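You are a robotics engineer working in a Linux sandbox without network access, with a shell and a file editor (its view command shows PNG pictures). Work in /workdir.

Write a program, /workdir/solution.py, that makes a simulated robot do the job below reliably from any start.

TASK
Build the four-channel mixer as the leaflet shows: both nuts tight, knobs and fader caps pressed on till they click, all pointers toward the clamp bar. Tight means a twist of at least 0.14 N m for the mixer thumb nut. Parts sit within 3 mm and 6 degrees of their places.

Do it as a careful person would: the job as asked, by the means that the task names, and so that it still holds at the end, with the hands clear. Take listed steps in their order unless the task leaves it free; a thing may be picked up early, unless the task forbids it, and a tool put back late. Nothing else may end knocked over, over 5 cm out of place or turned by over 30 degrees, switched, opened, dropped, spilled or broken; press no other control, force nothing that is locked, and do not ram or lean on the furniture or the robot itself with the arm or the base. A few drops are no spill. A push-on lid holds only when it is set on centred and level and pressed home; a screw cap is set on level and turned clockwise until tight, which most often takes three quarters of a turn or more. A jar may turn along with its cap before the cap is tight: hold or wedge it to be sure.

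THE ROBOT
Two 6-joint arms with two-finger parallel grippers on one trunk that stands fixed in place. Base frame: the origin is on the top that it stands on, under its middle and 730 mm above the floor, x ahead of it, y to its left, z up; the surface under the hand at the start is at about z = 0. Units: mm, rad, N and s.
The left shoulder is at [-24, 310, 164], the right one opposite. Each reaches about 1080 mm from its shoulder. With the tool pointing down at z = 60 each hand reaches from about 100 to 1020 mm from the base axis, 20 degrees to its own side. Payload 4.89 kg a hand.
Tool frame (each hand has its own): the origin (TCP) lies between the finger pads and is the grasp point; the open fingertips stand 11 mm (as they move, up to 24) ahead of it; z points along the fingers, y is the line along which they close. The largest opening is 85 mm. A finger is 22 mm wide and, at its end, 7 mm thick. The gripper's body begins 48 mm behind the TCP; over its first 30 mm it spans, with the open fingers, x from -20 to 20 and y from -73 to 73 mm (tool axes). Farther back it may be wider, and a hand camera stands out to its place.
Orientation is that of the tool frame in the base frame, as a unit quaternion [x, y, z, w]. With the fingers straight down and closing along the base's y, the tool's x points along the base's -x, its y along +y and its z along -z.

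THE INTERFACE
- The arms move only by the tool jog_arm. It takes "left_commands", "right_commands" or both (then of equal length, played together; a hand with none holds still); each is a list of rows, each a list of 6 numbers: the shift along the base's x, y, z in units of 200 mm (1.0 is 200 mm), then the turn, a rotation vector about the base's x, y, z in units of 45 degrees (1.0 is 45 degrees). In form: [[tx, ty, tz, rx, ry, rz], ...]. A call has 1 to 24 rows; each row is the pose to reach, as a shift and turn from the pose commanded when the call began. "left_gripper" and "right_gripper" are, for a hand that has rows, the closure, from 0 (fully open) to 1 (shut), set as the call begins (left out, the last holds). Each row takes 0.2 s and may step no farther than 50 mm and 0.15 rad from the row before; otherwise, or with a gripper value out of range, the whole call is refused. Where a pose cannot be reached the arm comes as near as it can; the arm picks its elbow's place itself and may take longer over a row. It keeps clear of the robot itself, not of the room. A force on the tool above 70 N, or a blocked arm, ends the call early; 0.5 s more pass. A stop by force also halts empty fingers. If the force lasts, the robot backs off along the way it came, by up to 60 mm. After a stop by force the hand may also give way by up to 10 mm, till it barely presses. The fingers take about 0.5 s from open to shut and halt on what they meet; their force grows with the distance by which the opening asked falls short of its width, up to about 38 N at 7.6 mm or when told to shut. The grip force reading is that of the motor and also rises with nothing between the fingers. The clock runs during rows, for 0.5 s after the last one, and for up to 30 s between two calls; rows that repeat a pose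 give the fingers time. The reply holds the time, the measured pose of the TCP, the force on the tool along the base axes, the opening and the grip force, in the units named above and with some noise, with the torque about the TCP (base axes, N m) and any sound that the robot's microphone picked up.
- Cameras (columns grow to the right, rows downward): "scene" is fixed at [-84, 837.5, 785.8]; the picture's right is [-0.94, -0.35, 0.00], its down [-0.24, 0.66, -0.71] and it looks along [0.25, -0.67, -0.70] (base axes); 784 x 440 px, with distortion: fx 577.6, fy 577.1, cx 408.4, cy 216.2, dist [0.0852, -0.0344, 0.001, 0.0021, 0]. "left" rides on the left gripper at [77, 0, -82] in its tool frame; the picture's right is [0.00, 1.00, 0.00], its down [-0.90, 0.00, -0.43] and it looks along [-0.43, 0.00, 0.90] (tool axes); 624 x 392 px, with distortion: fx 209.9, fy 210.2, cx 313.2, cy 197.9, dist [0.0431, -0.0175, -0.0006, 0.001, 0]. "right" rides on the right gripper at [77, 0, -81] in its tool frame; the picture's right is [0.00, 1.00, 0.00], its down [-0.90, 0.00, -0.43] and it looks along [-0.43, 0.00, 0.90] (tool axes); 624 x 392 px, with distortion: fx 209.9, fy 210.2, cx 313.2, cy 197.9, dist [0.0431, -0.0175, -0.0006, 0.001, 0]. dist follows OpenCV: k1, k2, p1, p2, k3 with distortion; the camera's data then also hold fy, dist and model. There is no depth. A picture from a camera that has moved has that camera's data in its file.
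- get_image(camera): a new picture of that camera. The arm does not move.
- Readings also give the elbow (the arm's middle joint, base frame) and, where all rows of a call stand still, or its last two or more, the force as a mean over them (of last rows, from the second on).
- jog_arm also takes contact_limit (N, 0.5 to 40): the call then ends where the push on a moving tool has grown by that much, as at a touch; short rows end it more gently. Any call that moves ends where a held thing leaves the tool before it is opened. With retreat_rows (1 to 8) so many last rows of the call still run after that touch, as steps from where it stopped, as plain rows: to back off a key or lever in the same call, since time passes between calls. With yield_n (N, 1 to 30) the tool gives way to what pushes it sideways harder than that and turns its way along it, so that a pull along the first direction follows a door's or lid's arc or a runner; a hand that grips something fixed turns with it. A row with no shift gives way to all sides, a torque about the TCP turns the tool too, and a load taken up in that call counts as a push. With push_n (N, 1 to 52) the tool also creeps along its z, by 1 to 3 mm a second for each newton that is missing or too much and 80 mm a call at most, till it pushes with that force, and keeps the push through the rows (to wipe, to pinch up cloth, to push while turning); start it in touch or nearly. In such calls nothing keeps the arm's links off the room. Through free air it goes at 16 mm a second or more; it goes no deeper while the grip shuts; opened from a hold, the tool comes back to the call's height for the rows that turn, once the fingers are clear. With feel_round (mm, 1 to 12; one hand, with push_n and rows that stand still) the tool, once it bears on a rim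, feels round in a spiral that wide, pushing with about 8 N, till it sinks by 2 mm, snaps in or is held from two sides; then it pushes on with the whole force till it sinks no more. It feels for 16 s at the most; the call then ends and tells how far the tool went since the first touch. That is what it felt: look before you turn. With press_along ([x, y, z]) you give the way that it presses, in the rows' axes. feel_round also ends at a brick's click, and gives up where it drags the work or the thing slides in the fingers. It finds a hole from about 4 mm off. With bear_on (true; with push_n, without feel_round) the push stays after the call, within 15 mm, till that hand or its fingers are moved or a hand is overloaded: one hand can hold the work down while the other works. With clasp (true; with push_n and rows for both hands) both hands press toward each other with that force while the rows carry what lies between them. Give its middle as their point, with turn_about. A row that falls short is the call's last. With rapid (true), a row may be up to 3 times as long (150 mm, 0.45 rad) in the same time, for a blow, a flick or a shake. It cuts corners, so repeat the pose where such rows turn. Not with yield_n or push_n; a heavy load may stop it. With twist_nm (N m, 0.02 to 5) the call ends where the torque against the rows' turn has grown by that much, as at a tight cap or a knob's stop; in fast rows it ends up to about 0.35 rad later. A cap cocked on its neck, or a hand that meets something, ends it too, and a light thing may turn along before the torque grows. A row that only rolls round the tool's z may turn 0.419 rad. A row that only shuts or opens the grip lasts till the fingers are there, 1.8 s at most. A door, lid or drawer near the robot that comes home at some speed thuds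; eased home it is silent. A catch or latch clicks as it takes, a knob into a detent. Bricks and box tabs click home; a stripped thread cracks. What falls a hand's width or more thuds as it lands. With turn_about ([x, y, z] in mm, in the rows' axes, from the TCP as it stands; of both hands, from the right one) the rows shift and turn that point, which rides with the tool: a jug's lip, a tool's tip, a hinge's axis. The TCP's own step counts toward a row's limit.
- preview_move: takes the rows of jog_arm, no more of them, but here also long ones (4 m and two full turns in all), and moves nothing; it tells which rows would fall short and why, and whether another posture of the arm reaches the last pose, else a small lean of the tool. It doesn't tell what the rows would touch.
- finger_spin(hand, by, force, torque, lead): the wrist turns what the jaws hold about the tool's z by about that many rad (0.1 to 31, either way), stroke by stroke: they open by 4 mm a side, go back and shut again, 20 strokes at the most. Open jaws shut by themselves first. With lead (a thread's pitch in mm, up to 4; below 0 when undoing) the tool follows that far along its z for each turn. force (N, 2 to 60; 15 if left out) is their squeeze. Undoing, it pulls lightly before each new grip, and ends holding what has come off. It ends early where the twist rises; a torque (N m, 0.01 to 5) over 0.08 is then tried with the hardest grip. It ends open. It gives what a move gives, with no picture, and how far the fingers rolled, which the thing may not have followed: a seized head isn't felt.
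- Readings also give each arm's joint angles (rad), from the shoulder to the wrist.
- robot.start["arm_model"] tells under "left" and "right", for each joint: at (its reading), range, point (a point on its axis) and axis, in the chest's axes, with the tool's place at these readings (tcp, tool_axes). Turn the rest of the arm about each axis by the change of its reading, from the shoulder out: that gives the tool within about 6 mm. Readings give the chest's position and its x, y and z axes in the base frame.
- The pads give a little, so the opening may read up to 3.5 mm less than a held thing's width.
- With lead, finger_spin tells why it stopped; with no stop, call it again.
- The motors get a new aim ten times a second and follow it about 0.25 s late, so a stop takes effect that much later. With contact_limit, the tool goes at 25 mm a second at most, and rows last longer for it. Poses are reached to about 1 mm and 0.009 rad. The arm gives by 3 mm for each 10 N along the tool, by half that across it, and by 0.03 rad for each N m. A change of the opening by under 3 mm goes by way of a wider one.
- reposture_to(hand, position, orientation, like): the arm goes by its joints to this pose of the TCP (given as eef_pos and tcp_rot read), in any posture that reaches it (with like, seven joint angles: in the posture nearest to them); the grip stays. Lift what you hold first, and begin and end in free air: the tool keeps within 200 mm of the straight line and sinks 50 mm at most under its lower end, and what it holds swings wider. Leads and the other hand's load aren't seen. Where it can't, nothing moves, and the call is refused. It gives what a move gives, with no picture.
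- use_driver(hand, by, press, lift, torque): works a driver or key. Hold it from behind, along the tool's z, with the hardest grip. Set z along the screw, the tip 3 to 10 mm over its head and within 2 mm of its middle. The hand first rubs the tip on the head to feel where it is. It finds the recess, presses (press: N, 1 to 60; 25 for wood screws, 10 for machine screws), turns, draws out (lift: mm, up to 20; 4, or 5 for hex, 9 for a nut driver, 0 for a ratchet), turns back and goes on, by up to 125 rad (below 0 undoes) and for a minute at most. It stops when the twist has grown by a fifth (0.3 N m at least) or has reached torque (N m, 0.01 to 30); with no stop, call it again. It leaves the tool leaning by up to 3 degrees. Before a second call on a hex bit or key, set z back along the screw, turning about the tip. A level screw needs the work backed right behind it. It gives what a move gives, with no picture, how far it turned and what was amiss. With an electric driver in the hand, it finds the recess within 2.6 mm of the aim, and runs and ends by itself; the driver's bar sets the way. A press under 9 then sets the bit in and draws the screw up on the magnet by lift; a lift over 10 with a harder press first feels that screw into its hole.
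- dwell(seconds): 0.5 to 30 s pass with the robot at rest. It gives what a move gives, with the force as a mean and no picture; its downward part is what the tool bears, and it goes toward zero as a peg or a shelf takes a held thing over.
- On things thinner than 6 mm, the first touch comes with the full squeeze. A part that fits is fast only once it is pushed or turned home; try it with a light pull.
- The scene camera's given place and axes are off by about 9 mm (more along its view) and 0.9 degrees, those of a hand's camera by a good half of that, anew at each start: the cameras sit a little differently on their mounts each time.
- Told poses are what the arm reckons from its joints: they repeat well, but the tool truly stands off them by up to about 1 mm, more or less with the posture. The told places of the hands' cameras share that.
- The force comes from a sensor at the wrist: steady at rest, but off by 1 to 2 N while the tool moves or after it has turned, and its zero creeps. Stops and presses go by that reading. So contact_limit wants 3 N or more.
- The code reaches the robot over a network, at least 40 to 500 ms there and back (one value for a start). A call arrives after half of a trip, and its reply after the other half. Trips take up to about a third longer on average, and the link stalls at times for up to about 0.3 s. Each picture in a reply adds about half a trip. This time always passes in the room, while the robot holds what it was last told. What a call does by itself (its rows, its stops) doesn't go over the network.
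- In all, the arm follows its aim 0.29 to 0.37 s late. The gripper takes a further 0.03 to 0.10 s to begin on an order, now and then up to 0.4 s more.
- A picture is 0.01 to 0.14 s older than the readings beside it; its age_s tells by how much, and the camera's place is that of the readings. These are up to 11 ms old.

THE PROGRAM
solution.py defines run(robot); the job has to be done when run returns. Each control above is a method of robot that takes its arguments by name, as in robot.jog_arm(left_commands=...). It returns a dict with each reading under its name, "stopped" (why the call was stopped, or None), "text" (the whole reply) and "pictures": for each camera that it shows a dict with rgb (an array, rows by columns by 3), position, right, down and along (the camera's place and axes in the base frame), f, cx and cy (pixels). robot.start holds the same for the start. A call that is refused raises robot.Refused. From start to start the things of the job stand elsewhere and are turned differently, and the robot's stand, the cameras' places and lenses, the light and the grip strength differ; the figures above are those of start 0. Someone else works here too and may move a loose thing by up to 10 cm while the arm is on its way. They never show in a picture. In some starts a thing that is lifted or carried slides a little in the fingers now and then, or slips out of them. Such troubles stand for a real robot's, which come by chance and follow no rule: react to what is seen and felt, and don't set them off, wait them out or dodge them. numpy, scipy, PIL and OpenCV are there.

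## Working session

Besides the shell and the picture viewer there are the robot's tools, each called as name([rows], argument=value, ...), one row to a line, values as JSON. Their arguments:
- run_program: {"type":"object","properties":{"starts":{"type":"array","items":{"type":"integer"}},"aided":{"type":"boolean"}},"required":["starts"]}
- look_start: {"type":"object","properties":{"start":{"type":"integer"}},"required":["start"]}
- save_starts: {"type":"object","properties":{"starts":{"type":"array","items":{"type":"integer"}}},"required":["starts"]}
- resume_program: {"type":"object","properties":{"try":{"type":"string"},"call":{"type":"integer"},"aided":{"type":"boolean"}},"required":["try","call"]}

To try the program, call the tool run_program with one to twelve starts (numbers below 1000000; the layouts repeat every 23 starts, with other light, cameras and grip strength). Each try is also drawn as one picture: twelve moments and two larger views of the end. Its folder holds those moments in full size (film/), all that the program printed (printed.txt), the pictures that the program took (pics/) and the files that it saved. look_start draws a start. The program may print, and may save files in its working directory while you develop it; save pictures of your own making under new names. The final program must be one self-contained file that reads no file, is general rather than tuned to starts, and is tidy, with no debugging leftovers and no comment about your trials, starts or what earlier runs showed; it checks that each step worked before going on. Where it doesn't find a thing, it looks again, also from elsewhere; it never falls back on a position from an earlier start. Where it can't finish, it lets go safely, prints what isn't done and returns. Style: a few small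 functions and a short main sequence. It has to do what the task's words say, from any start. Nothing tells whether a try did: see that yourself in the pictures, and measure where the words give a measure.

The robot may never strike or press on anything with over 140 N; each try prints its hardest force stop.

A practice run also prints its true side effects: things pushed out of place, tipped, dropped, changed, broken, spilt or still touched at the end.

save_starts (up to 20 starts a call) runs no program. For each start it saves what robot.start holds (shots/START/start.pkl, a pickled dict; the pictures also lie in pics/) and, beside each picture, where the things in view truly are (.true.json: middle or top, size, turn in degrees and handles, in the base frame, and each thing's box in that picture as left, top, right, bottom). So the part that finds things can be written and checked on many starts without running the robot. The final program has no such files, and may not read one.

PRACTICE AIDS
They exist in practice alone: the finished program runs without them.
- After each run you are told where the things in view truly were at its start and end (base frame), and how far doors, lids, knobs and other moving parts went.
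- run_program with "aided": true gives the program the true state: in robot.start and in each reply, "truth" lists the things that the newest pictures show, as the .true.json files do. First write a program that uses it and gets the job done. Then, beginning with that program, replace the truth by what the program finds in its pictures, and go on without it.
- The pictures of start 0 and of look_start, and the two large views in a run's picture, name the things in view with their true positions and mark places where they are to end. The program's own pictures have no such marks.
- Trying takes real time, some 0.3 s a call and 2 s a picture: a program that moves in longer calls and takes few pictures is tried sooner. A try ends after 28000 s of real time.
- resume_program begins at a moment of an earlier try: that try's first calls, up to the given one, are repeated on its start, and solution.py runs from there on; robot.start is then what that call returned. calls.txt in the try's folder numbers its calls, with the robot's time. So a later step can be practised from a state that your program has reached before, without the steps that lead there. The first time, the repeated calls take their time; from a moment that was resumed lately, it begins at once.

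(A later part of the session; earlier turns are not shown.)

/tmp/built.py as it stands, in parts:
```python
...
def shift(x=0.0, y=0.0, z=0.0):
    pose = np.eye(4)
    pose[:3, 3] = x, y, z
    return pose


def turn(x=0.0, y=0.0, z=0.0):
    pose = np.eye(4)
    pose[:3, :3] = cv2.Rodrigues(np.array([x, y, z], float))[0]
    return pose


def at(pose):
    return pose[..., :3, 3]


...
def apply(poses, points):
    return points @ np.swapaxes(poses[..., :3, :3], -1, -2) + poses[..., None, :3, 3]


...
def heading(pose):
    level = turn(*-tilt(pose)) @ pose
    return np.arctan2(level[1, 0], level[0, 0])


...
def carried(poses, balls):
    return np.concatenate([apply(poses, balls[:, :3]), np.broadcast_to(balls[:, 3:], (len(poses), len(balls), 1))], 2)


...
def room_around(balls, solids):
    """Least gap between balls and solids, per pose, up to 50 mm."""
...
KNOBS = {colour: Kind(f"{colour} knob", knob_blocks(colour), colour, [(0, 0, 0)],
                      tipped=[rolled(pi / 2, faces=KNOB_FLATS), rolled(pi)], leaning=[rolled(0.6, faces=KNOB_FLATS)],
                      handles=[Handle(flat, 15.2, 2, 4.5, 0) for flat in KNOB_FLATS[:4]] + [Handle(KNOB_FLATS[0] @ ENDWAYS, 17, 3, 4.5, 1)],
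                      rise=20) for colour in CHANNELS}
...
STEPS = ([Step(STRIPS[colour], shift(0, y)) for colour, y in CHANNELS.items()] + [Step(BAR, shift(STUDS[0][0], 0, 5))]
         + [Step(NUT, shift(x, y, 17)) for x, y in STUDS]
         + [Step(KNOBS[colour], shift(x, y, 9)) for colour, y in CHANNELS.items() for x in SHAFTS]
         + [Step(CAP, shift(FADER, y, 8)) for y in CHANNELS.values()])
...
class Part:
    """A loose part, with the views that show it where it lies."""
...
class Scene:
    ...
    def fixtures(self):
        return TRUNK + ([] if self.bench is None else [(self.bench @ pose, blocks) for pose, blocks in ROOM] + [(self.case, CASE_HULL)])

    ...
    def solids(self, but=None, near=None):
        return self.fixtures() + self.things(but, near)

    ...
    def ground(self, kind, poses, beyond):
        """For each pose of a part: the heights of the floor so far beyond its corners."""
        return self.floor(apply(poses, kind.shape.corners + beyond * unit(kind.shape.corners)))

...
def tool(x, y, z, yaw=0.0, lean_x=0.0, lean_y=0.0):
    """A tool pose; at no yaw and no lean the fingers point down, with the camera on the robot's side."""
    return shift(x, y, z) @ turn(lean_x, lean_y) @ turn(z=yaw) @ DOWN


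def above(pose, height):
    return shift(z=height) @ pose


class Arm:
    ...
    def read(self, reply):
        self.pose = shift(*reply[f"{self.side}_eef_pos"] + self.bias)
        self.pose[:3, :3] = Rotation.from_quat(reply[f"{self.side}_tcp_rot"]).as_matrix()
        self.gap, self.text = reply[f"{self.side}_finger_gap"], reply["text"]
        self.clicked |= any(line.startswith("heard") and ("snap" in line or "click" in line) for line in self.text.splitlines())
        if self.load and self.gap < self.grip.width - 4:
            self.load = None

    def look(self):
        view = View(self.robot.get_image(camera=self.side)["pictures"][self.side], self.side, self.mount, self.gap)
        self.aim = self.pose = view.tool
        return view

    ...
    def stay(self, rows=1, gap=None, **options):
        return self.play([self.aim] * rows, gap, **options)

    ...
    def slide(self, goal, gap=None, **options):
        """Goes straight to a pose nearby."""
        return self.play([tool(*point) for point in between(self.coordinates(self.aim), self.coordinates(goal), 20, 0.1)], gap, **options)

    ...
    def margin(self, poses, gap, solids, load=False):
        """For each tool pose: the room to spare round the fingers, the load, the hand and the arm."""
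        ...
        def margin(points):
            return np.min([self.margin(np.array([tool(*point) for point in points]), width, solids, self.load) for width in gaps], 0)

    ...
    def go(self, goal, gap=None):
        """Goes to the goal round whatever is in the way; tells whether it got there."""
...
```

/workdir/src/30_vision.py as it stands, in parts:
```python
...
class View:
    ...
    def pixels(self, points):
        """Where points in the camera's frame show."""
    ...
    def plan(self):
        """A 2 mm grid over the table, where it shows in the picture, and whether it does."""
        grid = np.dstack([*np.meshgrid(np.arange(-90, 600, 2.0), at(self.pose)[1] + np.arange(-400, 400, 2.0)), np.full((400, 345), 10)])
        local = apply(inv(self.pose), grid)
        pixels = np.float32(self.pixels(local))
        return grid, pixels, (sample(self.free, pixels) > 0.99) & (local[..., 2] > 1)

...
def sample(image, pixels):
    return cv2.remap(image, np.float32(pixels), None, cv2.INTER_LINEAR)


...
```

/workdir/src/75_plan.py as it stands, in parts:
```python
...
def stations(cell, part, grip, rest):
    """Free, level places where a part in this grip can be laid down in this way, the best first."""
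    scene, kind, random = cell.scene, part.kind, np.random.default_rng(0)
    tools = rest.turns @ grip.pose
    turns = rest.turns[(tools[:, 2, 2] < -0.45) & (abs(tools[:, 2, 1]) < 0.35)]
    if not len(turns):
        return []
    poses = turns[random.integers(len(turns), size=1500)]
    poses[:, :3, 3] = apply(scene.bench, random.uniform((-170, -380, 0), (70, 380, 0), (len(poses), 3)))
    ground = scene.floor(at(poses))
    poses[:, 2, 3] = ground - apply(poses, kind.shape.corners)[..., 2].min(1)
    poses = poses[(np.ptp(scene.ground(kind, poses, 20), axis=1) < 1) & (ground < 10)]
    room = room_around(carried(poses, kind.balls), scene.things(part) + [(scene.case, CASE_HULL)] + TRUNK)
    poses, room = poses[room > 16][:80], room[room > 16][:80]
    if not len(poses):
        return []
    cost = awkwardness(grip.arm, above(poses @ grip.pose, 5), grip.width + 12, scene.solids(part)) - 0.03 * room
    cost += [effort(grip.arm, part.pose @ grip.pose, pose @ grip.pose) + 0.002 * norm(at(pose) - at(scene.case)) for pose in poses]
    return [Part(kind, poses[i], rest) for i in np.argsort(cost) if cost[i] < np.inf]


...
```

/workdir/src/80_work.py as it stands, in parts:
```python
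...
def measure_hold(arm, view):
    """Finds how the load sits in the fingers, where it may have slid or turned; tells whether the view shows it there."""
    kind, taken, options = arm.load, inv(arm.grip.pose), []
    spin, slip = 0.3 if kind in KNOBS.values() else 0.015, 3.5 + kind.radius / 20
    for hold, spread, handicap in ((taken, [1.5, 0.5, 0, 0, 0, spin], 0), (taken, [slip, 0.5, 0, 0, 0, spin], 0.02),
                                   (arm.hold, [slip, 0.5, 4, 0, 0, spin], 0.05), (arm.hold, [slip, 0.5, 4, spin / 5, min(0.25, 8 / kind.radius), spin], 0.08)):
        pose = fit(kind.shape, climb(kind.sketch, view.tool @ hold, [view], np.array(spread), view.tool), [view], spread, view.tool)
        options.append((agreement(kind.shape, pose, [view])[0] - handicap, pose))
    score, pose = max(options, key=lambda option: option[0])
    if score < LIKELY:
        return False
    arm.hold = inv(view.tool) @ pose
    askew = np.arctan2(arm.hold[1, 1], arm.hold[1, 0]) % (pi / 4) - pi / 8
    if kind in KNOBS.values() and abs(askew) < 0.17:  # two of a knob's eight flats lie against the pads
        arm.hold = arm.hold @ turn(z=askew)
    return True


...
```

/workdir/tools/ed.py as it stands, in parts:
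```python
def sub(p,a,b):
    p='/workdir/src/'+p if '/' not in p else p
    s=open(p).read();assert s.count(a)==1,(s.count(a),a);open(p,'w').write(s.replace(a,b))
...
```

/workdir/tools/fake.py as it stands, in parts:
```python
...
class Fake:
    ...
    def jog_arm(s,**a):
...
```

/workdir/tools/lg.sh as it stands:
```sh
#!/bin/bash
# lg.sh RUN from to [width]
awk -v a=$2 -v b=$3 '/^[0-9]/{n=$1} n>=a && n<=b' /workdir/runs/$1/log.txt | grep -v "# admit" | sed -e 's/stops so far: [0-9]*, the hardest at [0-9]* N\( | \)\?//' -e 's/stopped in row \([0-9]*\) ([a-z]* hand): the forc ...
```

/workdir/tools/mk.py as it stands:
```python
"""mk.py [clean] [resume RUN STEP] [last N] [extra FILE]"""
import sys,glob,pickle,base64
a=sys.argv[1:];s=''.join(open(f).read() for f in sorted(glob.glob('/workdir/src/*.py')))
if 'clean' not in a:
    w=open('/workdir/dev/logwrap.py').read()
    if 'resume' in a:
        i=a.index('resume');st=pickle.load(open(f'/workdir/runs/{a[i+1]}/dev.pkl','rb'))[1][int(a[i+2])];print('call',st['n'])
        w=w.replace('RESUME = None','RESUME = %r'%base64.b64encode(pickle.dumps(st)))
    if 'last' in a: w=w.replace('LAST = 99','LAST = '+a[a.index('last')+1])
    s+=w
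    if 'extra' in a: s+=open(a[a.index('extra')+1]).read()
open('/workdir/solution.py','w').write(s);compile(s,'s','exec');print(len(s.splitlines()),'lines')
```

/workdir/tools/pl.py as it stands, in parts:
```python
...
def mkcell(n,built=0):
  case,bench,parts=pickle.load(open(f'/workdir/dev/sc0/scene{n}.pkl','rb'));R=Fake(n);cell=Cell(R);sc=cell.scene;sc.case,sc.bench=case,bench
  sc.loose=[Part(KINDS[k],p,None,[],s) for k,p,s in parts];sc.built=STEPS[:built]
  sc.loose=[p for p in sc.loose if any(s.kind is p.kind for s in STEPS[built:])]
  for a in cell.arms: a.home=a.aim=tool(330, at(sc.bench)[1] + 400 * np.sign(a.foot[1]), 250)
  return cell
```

```bash
cd /workdir && cat > /tmp/e.py <<'E'
exec(open('tools/ed.py').read())
sub('src/75_plan.py','''    poses = poses[(np.ptp(scene.ground(kind, poses, 20), axis=1) < 1) & (ground < 10)]
''','''    handy = np.min([norm((at(poses) - arm.foot)[:, :2], axis=1) for arm in cell.arms], 0) > 270
    poses = poses[handy & (np.ptp(scene.ground(kind, poses, 20), axis=1) < 1) & (ground < 10)]
''')
sub('src/80_work.py','''    arm.hold = inv(view.tool) @ pose
    askew = np.arctan2(arm.hold[1, 1], arm.hold[1, 0]) % (pi / 4) - pi / 8
    if kind in KNOBS.values() and abs(askew) < 0.17:  # two of a knob's eight flats lie against the pads
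        arm.hold = arm.hold @ turn(z=askew)
    return True
''','''    arm.hold = inv(view.tool) @ (along_pointer(view, pose) if kind in KNOBS.values() else pose)
    return True
''')
open('src/30_vision.py','a').write('''

def along_pointer(view, pose):
    """A knob's pose, turned a little to lie exactly along the pointer that the view shows on its top."""
    xs, ys, line = np.linspace(1.2, 6.8, 12), np.linspace(-2.3, 2.3, 23), np.eye(4)
    grid = np.dstack([*np.meshgrid(xs, ys), np.full((23, 12), 8.7)])
    for _ in range(4):
        patch = sample(view.rgb, view.pixels(apply(inv(view.pose) @ pose @ line, grid)))
        patch = patch - np.linspace(patch[0], patch[-1], 23)
        ink = np.maximum(patch @ patch.sum((0, 1)), 1e-3) ** 2
        slope, offset = np.polyfit(xs, ys @ ink / ink.sum(0), 1)
        line = line @ shift(y=offset) @ turn(z=slope)
    return pose @ turn(z=heading(line)) if abs(heading(line)) < 0.15 else pose

''')
E
python /tmp/e.py; cat > tools/mc.py <<'E'
"""mc.py KIND N SEED [tip]: planner coverage over random poses"""
exec(open('/workdir/tools/pl.py').read())
name,N,seed=sys.argv[1],int(sys.argv[2]),int(sys.argv[3]);rng=np.random.default_rng(seed);tip='tip' in sys.argv
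bad=0;T=[]
for i in range(N):
    n=int(rng.choice([0,5,6,8,9]));idx=int(rng.choice([j for j,s in enumerate(STEPS) if name in s.kind.name]));step=STEPS[idx];kind=step.kind
    cell=mkcell(n,idx);sc=cell.scene;sc.loose=[]
    while True:
        rest=kind.rests[int(rng.choice([j for j,r in enumerate(kind.rests) if r.handicap==0.03]))] if tip else kind.rests[0]
        P=rest.turns[rng.integers(len(rest.turns))].copy();P[:2,3]=rng.uniform((20,-150),(495,540)) if name=='strip' else rng.uniform((20,-560),(495,120))
        g=sc.ground(kind,P[None],1)[0]
        if np.ptp(g)>1 or g[0]>10 or g[0]<-5: continue
        P[2,3]=0;P[2,3]=g[0]-apply(P,kind.shape.corners)[:,2].min()
        if room_around(carried(above(P,22)[None],kind.balls),sc.fixtures())[0]>12: break
    part=Part(kind,P,rest);sc.loose=[part];t=time.time();hops=[]
    for k in range(5):
        m=plan(cell,part,step)
        if not m or m.station is None: break
        hops.append(('drag' if not m.grip.width else 'st'));part=m.station;sc.loose=[part]
    T.append(time.time()-t)
    if not m or m.station is not None: bad+=1;print('NOPLAN',kind.name,idx,'casey',CY[n],at(P).round(),'yaw %.0f'%np.degrees(heading(P)),P[:3,2].round(1),hops,'%.0fs'%T[-1],flush=True)
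print(name,'tip' if tip else '','bad',bad,'of',N,'time mean %.0f max %.0f'%(np.mean(T),max(T)))
E
(for k in nut strip bar; do python tools/mc.py $k 40 1; done; python tools/mc.py strip 20 1 tip;python tools/mc.py nut 20 1 tip) > /tmp/m1.txt 2>&1 &
(for k in knob cap; do python tools/mc.py $k 50 2;  python tools/mc.py $k 25 3 tip; done) > /tmp/m2.txt 2>&1 &
sleep 5; tools/lg.sh 019_start7 138 215 200
```

```text
138 PIC right line_up
   # measure_hold True [-0.28  0.1  21.72] [-0.   0.  -0.4] [353.9 -63.0 89.5 y0 t0] E(1.9 1.0 -0.5 y-1.8 T0) 
   # follow_case True 293.6 32.9 0.19 
139 268s r line_up n=1 [353.5 -63.4 107.5 y30 t0] gap 21.6 F [0.1, 0.2, -0.2] Tz -0.01 
   # line_up [353.8 -63.7 92.6 y30 t0] 
140 269s r screw_on>lower cl=4 n=2 [354.3 -63.7 96.1 y30 t0] gap 21.6 F [0.9, 1.4, -1.8] Tz 0.02 CONTACT r2
141 271s r screw_on>lower push_n=9 n=5 [354.3 -63.8 95.9 y30 t0] gap 21.6 F [-1.2, 1.9, 7.7] Tz 0.01 
142 276s r screw_on>lower push_n=9 feel_round=3 n=5 [354.3 -63.5 95.6 y30 t1] gap 21.2 F [0.3, -0.6, 0.5] Tz 0.02 the right: [0.0, 0.2, -0.4] | stopped in row 5 (right hand): it sank and bears again, 
143 280s r screw_on push_n=5 n=18 [354.0 -64.9 95.3 y-106 t1] gap 21.2 F [-5.1, -5.6, 4.7] Tz -0.11 
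144 282s r screw_on g=31.0 n=2 [353.9 -64.9 95.3 y-106 t1] gap 30.9 F [0.2, -0.4, -5.0] Tz -0.14 
145 286s r screw_on g=31.0 n=16 [355.3 -62.0 92.5 y-165 t1] gap 30.9 F [-0.2, 0.2, 2.9] Tz 0.09 
146 291s r screw_on g=19.0 n=16 [354.0 -63.3 91.3 y-125 t0] gap 21.2 F [-2.7, -5.5, -5.3] Tz -0.14 
147 296s r screw_on g=31.0 n=16 [355.4 -61.9 91.9 y-164 t0] gap 30.9 F [-0.1, 0.2, 3.0] Tz 0.11 
148 300s r screw_on g=19.0 n=16 [354.2 -63.3 90.9 y-125 t0] gap 21.2 F [-2.8, -5.9, -4.5] Tz -0.12 
149 304s r screw_on g=31.0 n=16 [355.3 -62.1 91.1 y-164 t0] gap 30.9 F [-0.2, -0.1, 3.2] Tz 0.08 
150 309s r screw_on g=19.0 n=16 [354.4 -63.4 90.2 y-125 t0] gap 21.2 F [-3.5, -3.7, -3.9] Tz -0.12 
151 314s r screw_on g=31.0 n=16 [355.4 -61.8 90.6 y-164 t0] gap 30.9 F [-0.1, -0.1, 2.8] Tz 0.09 
152 318s r screw_on g=19.0 n=16 [354.4 -62.9 89.6 y-125 t0] gap 21.2 F [-2.7, -5.7, -4.2] Tz -0.14 
153 323s r screw_on g=31.0 n=16 [355.5 -62.0 89.5 y-164 t0] gap 30.9 F [-0.1, -0.1, 2.8] Tz 0.09 
154 327s r screw_on g=19.0 n=16 [354.5 -63.1 88.5 y-125 t0] gap 21.2 F [-2.8, -3.6, -4.7] Tz -0.12 
155 332s r screw_on g=31.0 n=16 [355.1 -62.0 89.2 y-164 t0] gap 30.9 F [0.1, 0.0, 3.3] Tz 0.1 
156 336s r screw_on g=19.0 n=16 [354.4 -63.0 88.8 y-125 t0] gap 21.2 F [-3.5, -3.3, -4.2] Tz -0.1 
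157 341s r screw_on g=31.0 n=16 [355.3 -62.2 88.2 y-164 t0] gap 30.9 F [-0.7, -0.3, 3.1] Tz 0.08 
158 346s r screw_on g=19.0 n=16 [355.6 -61.9 88.4 y-125 t0] gap 21.6 F [1.3, -0.1, -5.7] Tz -0.11 
159 350s r screw_on g=31.0 n=16 [355.6 -61.9 88.2 y-164 t0] gap 30.9 F [-0.3, -0.2, 2.7] Tz 0.09 
160 354s r screw_on g=19.0 n=16 [355.0 -63.1 88.7 y-26 t0] gap 22.1 F [-0.3, -0.9, -2.4] Tz -0.07 stopped in row 14 (right hand): the held thing left the tool
161 375s r screw_on hand=right by=4 force=35 torque=0.24 lead=0.8 [354.7 -63.1 88.7 y-71 t0] gap 32.8 F [0.2, -0.4, -4.3] Tz -0.11 fingers rolled: 3.997 | strokes: 3
162 425s r screw_on hand=right by=4 force=35 torque=0.24 lead=0.8 [353.1 -63.2 89.1 y15 t0] gap 32.8 F [-0.2, 0.0, -0.9] Tz -0.03 fingers rolled: 3.997 | strokes: 6
163 454s r screw_on hand=right by=4 force=35 torque=0.24 lead=0.8 [352.9 -64.5 88.7 y-39 t0] gap 32.8 F [0.5, 0.3, -2.6] Tz -0.06 fingers rolled: 3.997 | strokes: 4
164 490s r screw_on hand=right by=4 force=35 torque=0.24 lead=0.8 [351.6 -64.7 88.8 y88 t0] gap 33.6 F [0.2, 0.2, 1.7] Tz 0.05 fingers rolled: 1.868 | strokes: 4 | stopped: the twist at the wrist rose
   # screw_on OK 
165 491s r let_go g=39.6 n=2 [351.6 -64.7 88.8 y88 t0] gap 39.7 F [0.2, 0.4, 1.8] Tz 0.06 
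166 493s r let_go n=2 [351.2 -65.0 124.4 y88 t0] gap 39.7 F [0.0, 0.7, 2.1] Tz 0.05 
167 PIC right 
   # follow_case True 293.0 32.1 -0.88 
   # sits_right OK E(0.5 -0.4 -0.1 y1.1 T0) 
   # build_in OK 
=== STEP 6 thumb nut call 167 t 492.6
   # plan thumb nut [484.2 -95.5 7.0 y107 t0] s0.65 E(0.2 -0.5 -0.0 y3.5 T0) right w21.3 o33.3 c2.2 [484.0 -95.5 31.0 y17 t15] -> [298.4 -150.0 16.2 y97 t0] (4s cpu)
168 500s r fetch>come_down>go g=33.3 n=8 [483.9 -95.3 66.6 y17 t15] gap 33.6 F [0.1, 0.1, -0.4] Tz -0.01 
169 PIC right fetch>come_down
   # review thumb nut [484.2 -95.5 7.0 y107 t0] s0.65 E(0.2 -0.5 -0.0 y3.5 T0) -> True missing [] 
170 502s r fetch>come_down n=1 [485.1 -95.4 53.6 y17 t15] gap 33.6 F [-0.2, 0.4, -0.5] Tz -0.01 
171 504s r fetch cl=8 n=2 [485.5 -95.1 30.7 y17 t15] gap 33.6 F [0.4, -0.2, -0.3] Tz -0.02 
172 505s r fetch g=0.0 n=1 [485.5 -95.1 30.7 y17 t15] gap 21.6 F [0.3, 0.0, -0.4] Tz -0.04 
173 506s r fetch n=2 [485.4 -95.1 67.3 y17 t15] gap 21.6 F [0.3, -0.2, -1.4] Tz -0.03 
   # fetch OK 
174 508s r set_down>go n=6 [298.6 -150.5 59.8 y7 t15] gap 21.6 F [0.6, -0.2, -1.3] Tz -0.03 
175 PIC right set_down
   # measure_hold True [ 5.36  0.18 23.22] [ 0.  -0.   0.3] [299.6 -149.9 36.0 y97 t0] E(1.6 0.1 0.0 y2.7 T0) 
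176 511s r set_down cl=4 n=2 [298.4 -150.0 39.7 y7 t15] gap 21.6 F [-0.6, 0.1, -0.1] Tz -0.01 CONTACT r2
177 513s r set_down>let_go g=33.6 n=2 [298.3 -150.0 39.7 y7 t15] gap 34.0 F [-0.3, 0.4, 0.2] Tz -0.02 
178 514s r set_down>let_go n=2 [298.1 -150.3 75.2 y7 t15] gap 34.0 F [-0.6, 0.2, -0.4] Tz -0.02 
   # plan thumb nut [299.6 -149.9 16.2 y97 t0] s1.00 E(1.6 0.1 -19.8 y2.7 T0) right w21.3 o33.3 c0.4 [299.7 -150.0 37.9 y7 t0] -> place 
179 516s r fetch>come_down>go g=33.3 n=2 [299.8 -150.5 74.1 y7 t0] gap 34.0 F [-0.2, 0.4, 0.2] Tz -0.01 
180 PIC right fetch>come_down
   # review thumb nut [299.6 -149.9 16.2 y97 t0] s1.00 E(2.6 0.1 0.2 y1.7 T0) -> True missing [] 
181 518s r fetch>come_down n=1 [297.8 -150.4 60.3 y6 t0] gap 34.0 F [-0.1, 0.1, 1.0] Tz 0.0 
182 520s r fetch cl=8 n=2 [297.4 -150.3 38.3 y6 t0] gap 34.0 F [0.3, 0.2, -0.1] Tz 0.0 
183 521s r fetch g=0.0 n=1 [297.3 -150.2 38.2 y6 t0] gap 21.6 F [0.4, 0.1, -0.1] Tz 0.01 
184 522s r fetch n=2 [297.6 -150.1 74.3 y6 t0] gap 21.6 F [0.2, 0.0, -1.4] Tz -0.03 
   # fetch OK 
185 525s r line_up>go n=9 [353.7 127.5 112.5 y9 t0] gap 21.6 F [0.2, -0.1, -1.1] Tz -0.01 
186 PIC right line_up
   # measure_hold True [-0.67  0.09 21.72] [-0.   0.  -1.5] [354.4 127.7 90.6 y101 t0] E(1.4 0.7 0.6 y2.6 T1) 
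   # follow_case True 293.6 32.4 -0.72 
187 527s r line_up n=1 [354.4 128.5 106.7 y8 t0] gap 21.6 F [-0.5, 0.1, -0.5] Tz 0.0 
   # line_up [354.2 128.0 92.8 y8 t0] 
188 528s r screw_on>lower cl=4 n=2 [353.9 127.1 97.9 y8 t0] gap 21.6 F [0.6, -0.1, 1.3] Tz -0.02 CONTACT r2
189 530s r screw_on>lower push_n=9 n=5 [354.0 127.2 97.9 y8 t0] gap 21.6 F [-0.5, -1.5, 7.4] Tz -0.01 
190 536s r screw_on>lower push_n=9 feel_round=3 n=5 [355.0 127.3 96.7 y7 t0] gap 21.6 F [1.6, -0.5, -0.6] Tz -0.05 the right: [1.0, 0.2, -1.0] | stopped in row 5 (right hand): it sank and bears again,
191 540s r screw_on push_n=5 n=15 [354.0 126.7 96.4 y-105 t0] gap 21.2 F [-3.7, -7.6, 4.5] Tz -0.09 
192 542s r screw_on g=31.0 n=2 [354.0 126.7 96.4 y-105 t0] gap 30.9 F [0.5, 0.0, -3.8] Tz -0.11 
193 546s r screw_on g=31.0 n=16 [356.4 128.6 92.6 y128 t0] gap 30.9 F [-0.1, 0.3, 3.7] Tz 0.12 
194 550s r screw_on g=19.0 n=16 [354.8 128.4 91.9 y-112 t0] gap 21.2 F [-3.8, -3.4, -4.4] Tz -0.11 
195 555s r screw_on g=31.0 n=16 [356.8 128.9 92.2 y128 t0] gap 30.9 F [0.1, 0.2, 3.4] Tz 0.09 
196 560s r screw_on g=19.0 n=16 [354.9 128.0 91.3 y-112 t0] gap 21.2 F [-4.2, -2.8, -3.9] Tz -0.11 
197 565s r screw_on g=31.0 n=16 [356.6 129.1 91.9 y128 t0] gap 30.9 F [0.2, 0.4, 3.8] Tz 0.1 
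198 569s r screw_on g=19.0 n=16 [354.9 128.1 91.0 y-112 t0] gap 21.2 F [-3.8, -2.3, -3.8] Tz -0.09 
199 574s r screw_on g=31.0 n=16 [356.5 128.8 91.2 y128 t1] gap 30.9 F [0.0, 0.4, 3.4] Tz 0.09 
200 578s r screw_on g=19.0 n=16 [354.9 128.1 90.5 y-113 t0] gap 21.2 F [-1.7, -3.2, -4.3] Tz -0.09 
201 582s r screw_on g=31.0 n=16 [356.8 128.9 91.3 y128 t0] gap 30.9 F [0.1, 0.3, 3.2] Tz 0.08 
202 587s r screw_on g=19.0 n=16 [355.0 127.7 89.8 y-112 t0] gap 21.2 F [-4.9, -3.2, -2.2] Tz -0.11 
203 592s r screw_on g=31.0 n=16 [356.5 129.0 90.6 y128 t0] gap 30.9 F [0.1, 0.0, 3.7] Tz 0.09 
204 596s r screw_on g=19.0 n=16 [355.2 128.1 89.6 y-112 t0] gap 21.2 F [-2.3, -5.0, -2.8] Tz -0.09 
205 601s r screw_on g=31.0 n=16 [356.7 129.0 89.8 y128 t0] gap 30.9 F [0.0, 0.4, 3.4] Tz 0.1 
206 605s r screw_on g=19.0 n=16 [355.0 127.8 88.9 y-113 t0] gap 21.2 F [-1.8, -3.5, -2.4] Tz -0.12 
207 610s r screw_on g=31.0 n=16 [356.8 128.9 89.4 y128 t0] gap 30.9 F [-0.1, 0.6, 3.3] Tz 0.11 
208 614s r screw_on g=19.0 n=16 [355.0 127.8 88.8 y-113 t0] gap 21.2 F [-2.7, -3.4, -2.7] Tz -0.09 
209 619s r screw_on g=31.0 n=16 [356.8 129.0 89.0 y128 t0] gap 30.9 F [0.3, 0.3, 3.3] Tz 0.09 
210 624s r screw_on g=19.0 n=16 [355.8 129.3 88.7 y-112 t0] gap 21.6 F [-2.6, 0.4, -4.0] Tz -0.07 
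211 628s r screw_on g=31.0 n=16 [356.8 129.0 88.5 y128 t0] gap 31.3 F [0.2, 0.2, 3.8] Tz 0.1 
212 633s r screw_on g=19.0 n=16 [355.7 129.2 88.7 y-113 t0] gap 21.6 F [-2.9, -0.7, -3.6] Tz -0.05 
213 671s r screw_on hand=right by=4 force=35 torque=0.24 lead=0.8 [355.0 128.9 88.5 y87 t0] gap 32.3 F [0.4, 0.2, 2.8] Tz 0.07 fingers rolled: 3.526 | strokes: 4 | stopped: the twist at the wrist rose
   # screw_on OK 
214 672s r let_go g=38.3 n=2 [355.0 128.8 88.4 y87 t0] gap 38.4 F [0.3, -0.1, 2.9] Tz 0.08 
215 674s r let_go n=2 [355.0 128.7 124.7 y87 t0] gap 38.4 F [0.1, 0.3, 2.2] Tz 0.08 
```

```bash
cd /workdir && cat > dev/x_nut.py <<'E'


def _probe(cell, step, name):
    sc, arm = cell.scene, cell.arms[1]
    p = at(sc.case @ step.place)
    for yaw in (0.0, 0.4, -0.4, 0.8, -0.8):
        goal = tool(p[0], p[1], p[2] + 19.5, yaw)
        if arm.margin(goal[None], 30, sc.solids())[0] > 0 and arm.go(above(goal, 30), 30): break
    else: return
    def true():
        arm.look(); t = min((t for t in _S['truth'] if 'nut' in t['name']), key=lambda t: norm(p - t['centre'])); b = [t['yaw'] for t in _S['truth'] if 'bar' in t['name']]
        return '<%s %s>' % (t['yaw'], b)
    arm.slide(goal, contact_limit=6); out = [true()]
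    def hold(a, g=1.0):
        r = arm.robot.jog_arm(right_commands=[[0, 0, 0, 0, 0, -a / (pi / 4)]] * 3, right_gripper=g); return r['right_torque'][2], 'heard' in r['text']
    z = hold(0, 1 - 30 / 85)[0]
    for a in [0] + [0.006] * 10: out.append('%.2f' % (hold(a)[0] - z))
    out.append(true())
    for a in [0.03] * 8:
        t, h = hold(a); out.append('%.2f%s' % (t - z, '!' * h))
    out.append(true()); print(name, *out)
    arm.stay(2, 30); arm.slide(above(arm.aim, 40))
_withdraw = withdraw
def withdraw(cell):
    if len(cell.scene.built) >= 7 and not _S.get('over'):
        _S['limit'] = 9999
        for k in (5, 6): _probe(cell, STEPS[k], 'nut%d' % k)
    _withdraw(cell)
E
python tools/mk.py extra dev/x_nut.py; cat /tmp/m1.txt /tmp/m2.txt
```

```text
1541 lines
```

run_program(starts=[6,9,19,3], aided=true)

```text
start 6: the program ran to its end; ended at 1324 s after 667 calls; force stops 0; side effects: none; picture: runs/020_start6/film.png
truly, at the start (base frame, mm): red channel strip middle [255.0, 324.0, 35.0], turned 141.0 degrees; yellow channel strip middle [293.0, 95.0, 35.0], turned -91.0 degrees; green channel strip middle [359.0, 363.0, 32.0], turned 5.0 degrees; blue channel strip middle [293.0, 163.0, 35.0], turned -92.0 degrees; clamp bar middle [233.0, -393.0, 14.0], turned 94.0 degrees; mixer thumb nut middle [182.0, -418.0, 10.0], turned -98.0 degrees; mixer thumb nut middle [290.0, -520.0, 7.0], turned -170.0 degrees; red mixer knob middle [160.0, -216.0, 9.0], turned 43.0 degrees; red mixer knob middle [461.0, -167.0, 9.0], turned 69.0 degrees; yellow mixer knob middle [480.0, -479.0, 9.0], turned 163.0 degrees; yellow mixer knob middle [425.0, -213.0, 9.0], turned 150.0 degrees; green mixer knob middle [406.0, -400.0,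 9.0], turned -15.0 degrees; blue mixer knob middle [457.0, -400.0, 9.0], turned 23.0 degrees; blue mixer knob middle [346.0, -501.0, 9.0], turned 15.0 degrees; fader cap middle [440.0, -327.0, 7.0], turned -157.0 degrees; fader cap middle [430.0, -253.0, 7.0], turned 100.0 degrees
truly, at the end (base frame, mm): red channel strip middle [292.0, -9.0, 46.0], turned -90.0 degrees; yellow channel strip middle [293.0, -47.0, 46.0], turned -90.0 degrees; green channel strip middle [293.0, -85.0, 46.0], turned -90.0 degrees; blue channel strip middle [293.0, -123.0, 46.0], turned -90.0 degrees; clamp bar middle [352.0, -67.0, 59.0], turned 90.0 degrees; mixer thumb nut middle [353.0, 29.0, 71.0], turned -64.0 degrees; mixer thumb nut middle [353.0, -163.0, 71.0], turned 150.0 degrees; red mixer knob middle [291.0, -9.0, 63.0], turned -89.0 degrees; red mixer knob middle [324.0, -9.0, 63.0], turned -91.0 degrees; yellow mixer knob middle [292.0, -47.0, 63.0], turned -90.0 degrees; yellow mixer knob middle [325.0, -47.0, 63.0], turned -90.0 degrees; green mixer knob middle [325.0, -85.0, 63.0], turned -89.0 degrees; green mixer knob middle [292.0, -85.0, 63.0], turned -89.0 degrees; blue mixer knob middle [292.0, -123.0, 63.0], turned -89.0 degrees; blue mixer knob middle [325.0, -123.0, 63.0], turned -90.0 degrees; fader cap middle [257.0, -85.0, 62.0], turned -87.0 degrees
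truly, parts that move: sliding door slides from 0 (shut) to 970 (open) mm: 970 at the start, 970 to 970 on the way, 970 at the end
The mixer is built.
nut5 <161.0 [90.0]> -0.06 -0.11 0.05 0.07 0.07 -0.07 0.09 0.06 0.05 0.00 0.06 <160.0 [90.0]> 0.06 0.06 0.09 0.15 0.22 0.22 0.09 0.24 <150.0 [90.0]>
nut6 <-61.0 [90.0]> -0.02 0.11 0.07 0.08 0.08 0.13 0.07 0.07 0.10 0.11 0.08 <-63.0 [90.0]> 0.12 0.09 0.03 0.08 0.03 0.07 0.07 0.10 <-64.0 [90.0]>
calls 667 clock 1324.0 cpu 265

start 9: the program ran to its end; ended at 169 s after 80 calls; force stops 0; side effects: none; picture: runs/020_start9/film.png
truly, at the start (base frame, mm): red channel strip middle [293.0, 381.0, 35.0], turned -88.0 degrees; yellow channel strip middle [293.0, 245.0, 35.0], turned -91.0 degrees; green channel strip middle [289.0, 480.0, 35.0], turned 57.0 degrees; blue channel strip middle [293.0, 313.0, 35.0], turned -92.0 degrees; clamp bar middle [153.0, -154.0, 5.0], turned 77.0 degrees; mixer thumb nut middle [362.0, -174.0, 16.0], turned 176.0 degrees; mixer thumb nut middle [202.0, -339.0, 7.0], turned -42.0 degrees; red mixer knob middle [456.0, 16.0, 9.0], turned 85.0 degrees; red mixer knob middle [173.0, -20.0, 9.0], turned -2.0 degrees; yellow mixer knob middle [131.0, 6.0, 9.0], turned -7.0 degrees; yellow mixer knob middle [486.0, -57.0, 9.0], turned -102.0 degrees; green mixer knob middle [331.0, -328.0, 9.0], turned 8.0 degrees; green mixer knob middle [312.0, -165.0, 18.0], turned 109.0 degrees; blue mixer knob middle [460.0, -289.0, 9.0], turned 128.0 degrees; blue mixer knob middle [468.0, -19.0, 9.0], turned -151.0 degrees; fader cap middle [100.0, -177.0, 6.0], turned 75.0 degrees
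truly, at the end (base frame, mm): red channel strip middle [291.0, 141.0, 46.0], turned -88.0 degrees; yellow channel strip middle [292.0, 103.0, 46.0], turned -88.0 degrees; green channel strip middle [292.0, 70.0, 69.0], turned -88.0 degrees; blue channel strip middle [293.0, 313.0, 35.0], turned -92.0 degrees; clamp bar middle [153.0, -154.0, 5.0], turned 77.0 degrees; mixer thumb nut middle [362.0, -174.0, 16.0], turned 176.0 degrees; mixer thumb nut middle [202.0, -339.0, 7.0], turned -42.0 degrees; red mixer knob middle [456.0, 16.0, 9.0], turned 85.0 degrees; red mixer knob middle [173.0, -20.0, 9.0], turned -2.0 degrees; yellow mixer knob middle [131.0, 6.0, 9.0], turned -7.0 degrees; yellow mixer knob middle [486.0, -57.0, 9.0], turned -102.0 degrees; green mixer knob middle [331.0, -328.0, 9.0], turned 8.0 degrees; green mixer knob middle [312.0, -165.0, 18.0], turned 109.0 degrees; blue mixer knob middle [460.0, -289.0, 9.0], turned 128.0 degrees; blue mixer knob middle [468.0, -19.0, 9.0], turned -151.0 degrees; fader cap middle [100.0, -177.0, 6.0], turned 75.0 degrees
^^^^^^^^^^^
  File "solution.py", line 1458, in new
    t = time.process_time(); r = old(*a, **k); t = time.process_time() - t
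                                 ~~~^^^^^^^^^
  File "solution.py", line 1358, in build_in
    seated = seat(arm, goal)
  File "solution.py", line 1458, in new
    t = time.process_time(); r = old(*a, **k); t = time.process_time() - t
                                 ~~~^^^^^^^^^
  File "solution.py", line 1291, in lay_in
    return lower(arm, goal, arm.load.drop + 2.5)
                            ^^^^^^^^^^^^^
AttributeError: 'NoneType' object has no attribute 'drop'

calls 80 clock 168.5 cpu 85

start 19: the program ran to its end; ended at 1184 s after 532 calls; force stops 0; side effects: none; picture: runs/020_start19/film.png
truly, at the start (base frame, mm): red channel strip middle [119.0, 190.0, 26.0], turned 166.0 degrees; yellow channel strip middle [293.0, 195.0, 35.0], turned -91.0 degrees; green channel strip middle [259.0, 468.0, 31.0], turned 179.0 degrees; blue channel strip middle [284.0, 292.0, 35.0], turned 106.0 degrees; clamp bar middle [183.0, -266.0, 13.0], turned -1.0 degrees; mixer thumb nut middle [431.0, -433.0, 7.0], turned 66.0 degrees; mixer thumb nut middle [420.0, -241.0, 7.0], turned -121.0 degrees; red mixer knob middle [486.0, -17.0, 9.0], turned 122.0 degrees; red mixer knob middle [225.0, -347.0, 18.0], turned 113.0 degrees; yellow mixer knob middle [456.0, -146.0, 9.0], turned 121.0 degrees; yellow mixer knob middle [439.0, -305.0, 9.0], turned 46.0 degrees; green mixer knob middle [450.0, -343.0, 9.0], turned -140.0 degrees; green mixer knob middle [374.0, -415.0, 9.0], turned -120.0 degrees; blue mixer knob middle [37.0, -111.0, 9.0], turned 89.0 degrees; blue mixer knob middle [150.0, -77.0, 9.0], turned -105.0 degrees; fader cap middle [314.0, -338.0, 16.0], turned -24.0 degrees
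truly, at the end (base frame, mm): red channel strip middle [293.0, 89.0, 46.0], turned -91.0 degrees; yellow channel strip middle [293.0, 51.0, 46.0], turned -90.0 degrees; green channel strip middle [292.0, 13.0, 46.0], turned -90.0 degrees; blue channel strip middle [292.0, -25.0, 46.0], turned -91.0 degrees; clamp bar middle [352.0, 31.0, 59.0], turned -91.0 degrees; mixer thumb nut middle [353.0, 127.0, 71.0], turned 30.0 degrees; mixer thumb nut middle [351.0, -65.0, 71.0], turned 173.0 degrees; red mixer knob middle [325.0, 89.0, 63.0], turned -91.0 degrees; red mixer knob middle [292.0, 89.0, 63.0], turned -92.0 degrees; yellow mixer knob middle [292.0, 51.0, 63.0], turned -90.0 degrees; yellow mixer knob middle [325.0, 50.0, 63.0], turned -89.0 degrees; green mixer knob middle [291.0, 13.0, 63.0], turned -91.0 degrees; green mixer knob middle [324.0, 12.0, 63.0], turned -91.0 degrees; blue mixer knob middle [324.0, -25.0, 63.0], turned -92.0 degrees; blue mixer knob middle [291.0, -25.0, 63.0], turned -90.0 degrees; fader cap middle [257.0, 89.0, 62.0], turned -89.0 degrees
The mixer is built.
nut5 <175.0 [-91.0]> 0.05 0.04 0.05 0.07 0.12 0.13 0.09 0.12 0.13 0.08 0.04 <174.0 [-91.0]> 0.12 0.09 0.05 0.10 0.09 0.08 0.06 0.07 <173.0 [-91.0]>
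nut6 <31.0 [-91.0]> -0.03 0.00 0.10 0.08 0.04 0.08 0.08 0.09 0.05 0.09 0.02 <31.0 [-91.0]> 0.09 0.04 0.05 0.02 0.05 0.09 0.13 0.15 <30.0 [-91.0]>
calls 532 clock 1183.9 cpu 152

start 3: the program ran to its end; ended at 960 s after 533 calls; force stops 0; side effects: none; picture: runs/020_start3/film.png
truly, at the start (base frame, mm): red channel strip middle [293.0, 331.0, 35.0], turned -88.0 degrees; yellow channel strip middle [462.0, -36.0, 26.0], turned 173.0 degrees; green channel strip middle [208.0, 479.0, 26.0], turned 75.0 degrees; blue channel strip middle [293.0, 263.0, 35.0], turned -92.0 degrees; clamp bar middle [144.0, -285.0, 11.0], turned 168.0 degrees; mixer thumb nut middle [362.0, -436.0, 7.0], turned -176.0 degrees; mixer thumb nut middle [411.0, -149.0, 7.0], turned -16.0 degrees; red mixer knob middle [438.0, -208.0, 9.0], turned 160.0 degrees; red mixer knob middle [322.0, -227.0, 18.0], turned -121.0 degrees; yellow mixer knob middle [475.0, -223.0, 9.0], turned -32.0 degrees; yellow mixer knob middle [95.0, -91.0, 9.0], turned -89.0 degrees; green mixer knob middle [395.0, -348.0, 18.0], turned 98.0 degrees; green mixer knob middle [289.0, -405.0, 9.0], turned 72.0 degrees; blue mixer knob middle [174.0, -164.0, 9.0], turned 125.0 degrees; blue mixer knob middle [141.0, 114.0, 9.0], turned -129.0 degrees; fader cap middle [125.0, -233.0, 7.0], turned -82.0 degrees
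truly, at the end (base frame, mm): red channel strip middle [293.0, 91.0, 46.0], turned -90.0 degrees; yellow channel strip middle [293.0, 53.0, 46.0], turned -90.0 degrees; green channel strip middle [292.0, 15.0, 46.0], turned -91.0 degrees; blue channel strip middle [292.0, -23.0, 46.0], turned -91.0 degrees; clamp bar middle [352.0, 32.0, 59.0], turned -91.0 degrees; mixer thumb nut middle [351.0, -63.0, 71.0], turned 143.0 degrees; mixer thumb nut middle [353.0, 129.0, 71.0], turned -53.0 degrees; red mixer knob middle [325.0, 90.0, 63.0], turned -90.0 degrees; red mixer knob middle [292.0, 91.0, 63.0], turned -91.0 degrees; yellow mixer knob middle [292.0, 53.0, 63.0], turned -90.0 degrees; yellow mixer knob middle [325.0, 52.0, 63.0], turned -90.0 degrees; green mixer knob middle [291.0, 15.0, 63.0], turned -91.0 degrees; green mixer knob middle [324.0, 15.0, 63.0], turned -92.0 degrees; blue mixer knob middle [291.0, -23.0, 63.0], turned -90.0 degrees; blue mixer knob middle [324.0, -23.0, 63.0], turned -91.0 degrees; fader cap middle [257.0, 53.0, 62.0], turned -90.0 degrees
The mixer is built.
nut5 <146.0 [-91.0]> 0.07 0.09 0.19 0.10 0.16 0.16 0.22 0.09 0.12 0.17 0.06 <144.0 [-91.0]> 0.14 0.15 0.07 0.05 0.11 0.06 0.04 -0.08 <143.0 [-91.0]>
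nut6 <-47.0 [-91.0]> -0.10 0.05 0.11 0.11 0.06 0.08 0.10 0.10 0.13 0.15 0.13 <-48.0 [-91.0]> 0.20 0.16 0.28 0.24 0.26 0.24 0.17 0.17 <-53.0 [-91.0]>
calls 533 clock 960.1 cpu 138
```

```bash
cd /workdir; cat /tmp/m1.txt /tmp/m2.txt; tools/lg.sh 020_start9 76 81; for s in 6 19 3; do echo; echo == $s; grep -E "STEP|FAILED|NOPLAN|left the tool|NONE|by=4" runs/020_start$s/log.txt | sed -e 's/hand=.*gap//' | cut -c1-170 | awk '/STEP/{printf "%s:%s ", $3, $NF; next}{print "\n" $0}'; done
```

```text
nut  bad 0 of 40 time mean 2 max 4
strip  bad 0 of 40 time mean 2 max 6
NOPLAN clamp bar 4 casey 32 [ 146. -364.    5.] yaw 31 [0. 0. 1.] [] 55s
NOPLAN clamp bar 4 casey -68 [283.  70.   5.] yaw -89 [0. 0. 1.] [] 4s
NOPLAN clamp bar 4 casey -118 [ 266. -473.    5.] yaw 57 [0. 0. 1.] [] 2s
bar  bad 3 of 40 time mean 5 max 55
NOPLAN yellow strip 1 casey 32 [ 72. -10.  19.] yaw -100 [-1.   0.2  0.1] [] 14s
strip tip bad 1 of 20 time mean 4 max 24
NOPLAN thumb nut 5 casey 82 [ 122. -125.    7.] yaw 97 [ 0.  0. -1.] ['drag', 'drag', 'drag', 'drag', 'drag'] 153s
nut tip bad 1 of 20 time mean 24 max 153
knob  bad 0 of 50 time mean 1 max 3
NOPLAN red knob 8 casey 82 [162. -56.   8.] yaw -135 [-0.  0. -1.] ['drag', 'drag', 'drag', 'drag', 'drag'] 261s
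NOPLAN green knob 12 casey -18 [ 414. -113.    8.] yaw 75 [ 0. -0. -1.] ['drag', 'drag', 'drag', 'drag', 'drag'] 205s
NOPLAN green knob 12 casey 32 [69. 18.  8.] yaw -23 [ 0. -1.  0.] [] 19s
NOPLAN yellow knob 10 casey -118 [ 90. -85.   8.] yaw 165 [ 0.  0. -1.] ['drag', 'drag', 'drag', 'drag', 'drag'] 171s
NOPLAN yellow knob 9 casey -118 [ 151. -178.    8.] yaw -60 [-0. -0. -1.] ['drag', 'drag', 'drag', 'drag', 'drag'] 156s
knob tip bad 5 of 25 time mean 38 max 261
cap  bad 0 of 50 time mean 1 max 2
NOPLAN fader cap 18 casey -118 [ 21. 102.   7.] yaw 101 [ 0.  0. -1.] ['drag', 'drag', 'drag', 'drag', 'drag'] 137s
NOPLAN fader cap 15 casey 82 [162. -56.  10.] yaw -54 [-0.6  0.8  0. ] ['drag', 'drag', 'drag', 'drag', 'drag'] 137s
NOPLAN fader cap 17 casey -18 [ 414. -113.   10.] yaw 162 [ 1.  -0.3  0. ] ['drag', 'drag', 'drag', 'drag', 'drag'] 146s
NOPLAN fader cap 17 casey -18 [ 434. -373.    7.] yaw 101 [ 0.  0. -1.] ['drag', 'drag', 'drag', 'drag', 'drag'] 81s
NOPLAN fader cap 15 casey -118 [118.  19.   7.] yaw -29 [-0. -0. -1.] ['drag', 'drag', 'drag', 'drag', 'drag'] 85s
NOPLAN fader cap 15 casey -18 [ 428. -474.    7.] yaw 72 [ 0. -0. -1.] ['drag', 'drag', 'drag', 'drag', 'drag'] 71s
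NOPLAN fader cap 16 casey 82 [ 291. -344.   10.] yaw 176 [ 1.  -0.1  0. ] ['drag', 'drag', 'drag', 'drag', 'drag'] 123s
cap tip bad 7 of 25 time mean 42 max 146
76 160s l fetch g=0.0 n=1 [289.7 480.5 61.3 y-33 t0] gap 37.2 F [-0.2, 0.3, 0.4] Tz -0.01 
77 161s l fetch n=2 [289.9 480.4 96.7 y-33 t0] gap 37.2 F [0.5, 0.1, -1.0] Tz -0.01 
   # fetch OK 
78 167s l line_up>go n=23 [293.5 64.3 114.8 y-179 t0] gap 37.2 F [3.1, 0.6, -3.2] Tz 0.01 
79 PIC left line_up
   # measure_hold True [ 1.01 -0.34 16.56] [-0.  -0.  -0.1] [294.9 65.0 98.3 y2 t0] E(1.0 -0.1 1.3 y0.6 T0) 
   # follow_case True 292.9 84.2 1.70 
80 168s l line_up n=1 [292.8 64.0 108.3 y-179 t0] gap 28.5 F [2.3, 1.3, -2.7] Tz 0.01 
   # line_up [292.5 64.8 70.6 y-178 t0] 
Traceback (most recent call last):
  File "solution.py", line 1511, in run
    try: _run(_Proxy(robot))
         ~~~~^^^^^^^^^^^^^^^
  File "solution.py", line 1409, in run
    do_step(cell, step)
    ~~~~~~~^^^^^^^^^^^^
  File "solution.py", line 1509, in step_
    if not any(step is s for s in cell.scene.built): inner(cell, step)
                                                     ~~~~~^^^^^^^^^^^^
  File "solution.py", line 1458, in new
    t = time.process_time(); r = old(*a, **k); t = time.process_time() - t
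                                 ~~~^^^^^^^^^
  File "solution.py", line 1384, in do_step
    elif fetch(cell, part, move.grip) and not move.station and build_in(cell, step, move):
                                                               ~~~~~~~~^^^^^^^^^^^^^^^^^^
  File "solution.py", line 1458, in new
    t = time.process_time(); r = old(*a, **k); t = time.process_time() - t
                                 ~~~^^^^^^^^^
  File "solution.py", line 1358, in build_in
    seated = seat(arm, goal)
  File "solution.py", line 1458, in new
    t = time.process_time(); r = old(*a, **k); t = time.process_time() - t
                                 ~~~^^^^^^^^^
  File "solution.py", line 1291, in lay_in
    return lower(arm, goal, arm.load.drop + 2.5)
                            ^^^^^^^^^^^^^
AttributeError: 'NoneType' object has no attribute 'drop'


== 6
0:50.3 1:118.5 2:138.3 
94 174s l line_up>go n=16 [255.6 -43.7 192.2 y-157 t0] gap 0.0 F [-1.4, -1.0, -0.4] Tz 0.01 stopped in row 10 (left hand): the held thing left the tool; the commanded pos

   # line_up FAILED 

   # build_in FAILED 

   # route NONE [149.6 12.5 77.1 y51 t4] -> [132.3 75.4 56.3 y-82 t6] 
3:340.8 4:368.4 5:413.5 
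251 546s r screw_on  33.3 F [1.5, -1.0, -7.4] Tz 0.01 fingers rolled: 0.209 | strokes: 2 | stopped: the twist at the wrist rose to the torque asked for
6:548.4 
319 763s r screw_on  33.3 F [-0.2, -0.7, -1.4] Tz 0.02 fingers rolled: 0.017 | strokes: 2 | stopped: the twist at the wrist rose to the torque asked for
7:765.8 
   # fetch FAILED 

   # fetch FAILED 
8:801.9 9:840.2 10:860.4 11:900.0 12:939.2 
   # line_up FAILED 

   # build_in FAILED 
13:993.5 14:1012.6 15:1032.5 16:1070.8 
534 1101s r line_up>go n=9 [257.0 -49.1 164.9 y180 t0] gap 0.0 F [0.1, 0.0, -1.0] Tz -0.03 stopped in row 8 (right hand): the held thing left the tool; the commanded pose

   # line_up FAILED 

   # build_in FAILED 
17:1135.5 18:1156.4 
== 19
0:56.0 1:109.3 2:138.5 
   # fetch FAILED 
3:193.1 4:218.9 5:265.9 
150 305s r screw_on g=19.0 n=16 [353.8 -64.4 91.9 y68 t1] gap 21.3 F [3.8, 4.2, 2.1] Tz -0.12 head pan, tilt: [0.168, 1.19] | stopped in row 10 (right hand): the held thi

151 323s r screw_on  32.5 F [0.7, 1.0, -0.1] Tz -0.03 head pan, tilt: [0.168, 1.19] | fingers rolled: 3.997 | strokes: 3

152 341s r screw_on  32.5 F [-1.5, -0.5, -1.6] Tz 0.03 head pan, tilt: [0.168, 1.19] | fingers rolled: 3.997 | strokes: 3

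153 360s r screw_on  32.5 F [-3.9, -2.0, -2.9] Tz 0.07 head pan, tilt: [0.168, 1.19] | fingers rolled: 3.997 | strokes: 3

154 386s r screw_on  32.5 F [2.8, 1.4, 1.4] Tz -0.06 head pan, tilt: [0.168, 1.19] | fingers rolled: 3.997 | strokes: 3

155 404s r screw_on  31.9 F [0.4, 0.4, -0.1] Tz -0.01 head pan, tilt: [0.168, 1.19] | fingers rolled: 3.997 | strokes: 3

156 422s r screw_on  31.9 F [-1.6, -1.1, -2.2] Tz 0.04 head pan, tilt: [0.168, 1.19] | fingers rolled: 3.997 | strokes: 3

157 440s r screw_on  32.5 F [-4.1, -2.0, -3.7] Tz 0.09 head pan, tilt: [0.168, 1.19] | fingers rolled: 3.997 | strokes: 2

158 466s r screw_on  32.5 F [1.8, 1.0, 1.2] Tz -0.05 head pan, tilt: [0.168, 1.19] | fingers rolled: 3.997 | strokes: 3

159 481s r screw_on  32.5 F [-1.2, -0.7, -1.2] Tz 0.02 head pan, tilt: [0.168, 1.19] | fingers rolled: 1.885 | strokes: 3 | stopped: the twist at the wrist rose to the to
6:484.0 
208 641s r screw_on  33.3 F [3.9, 1.7, 2.7] Tz -0.1 head pan, tilt: [0.168, 1.19] | fingers rolled: 0.279 | strokes: 2 | stopped: the twist at the wrist rose to the torqu
7:644.1 8:685.0 9:730.6 10:758.8 11:782.3 12:803.1 13:825.9 14:849.6 15:868.4 16:892.2 17:911.6 18:950.5 
   # fetch FAILED 

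   # fetch FAILED 

== 3
0:45.6 1:94.0 
   # fetch FAILED (6s cpu)

   # fetch FAILED 
2:165.1 3:218.8 4:246.7 5:288.0 
   # fetch FAILED 

195 416s r screw_on  31.9 F [1.5, -1.6, 0.6] Tz -0.01 fingers rolled: 0.157 | strokes: 2 | stopped: the twist at the wrist rose to the torque asked for
6:418.3 
   # fetch FAILED 

239 554s r screw_on  31.9 F [3.2, -5.3, 4.8] Tz 0.01 fingers rolled: 0.017 | strokes: 2 | stopped: the twist at the wrist rose to the torque asked for
7:555.7 8:578.1 9:599.9 10:618.2 11:656.0 12:695.0 13:721.9 14:742.2 15:763.0 16:799.6 17:832.8 18:855.4 
```

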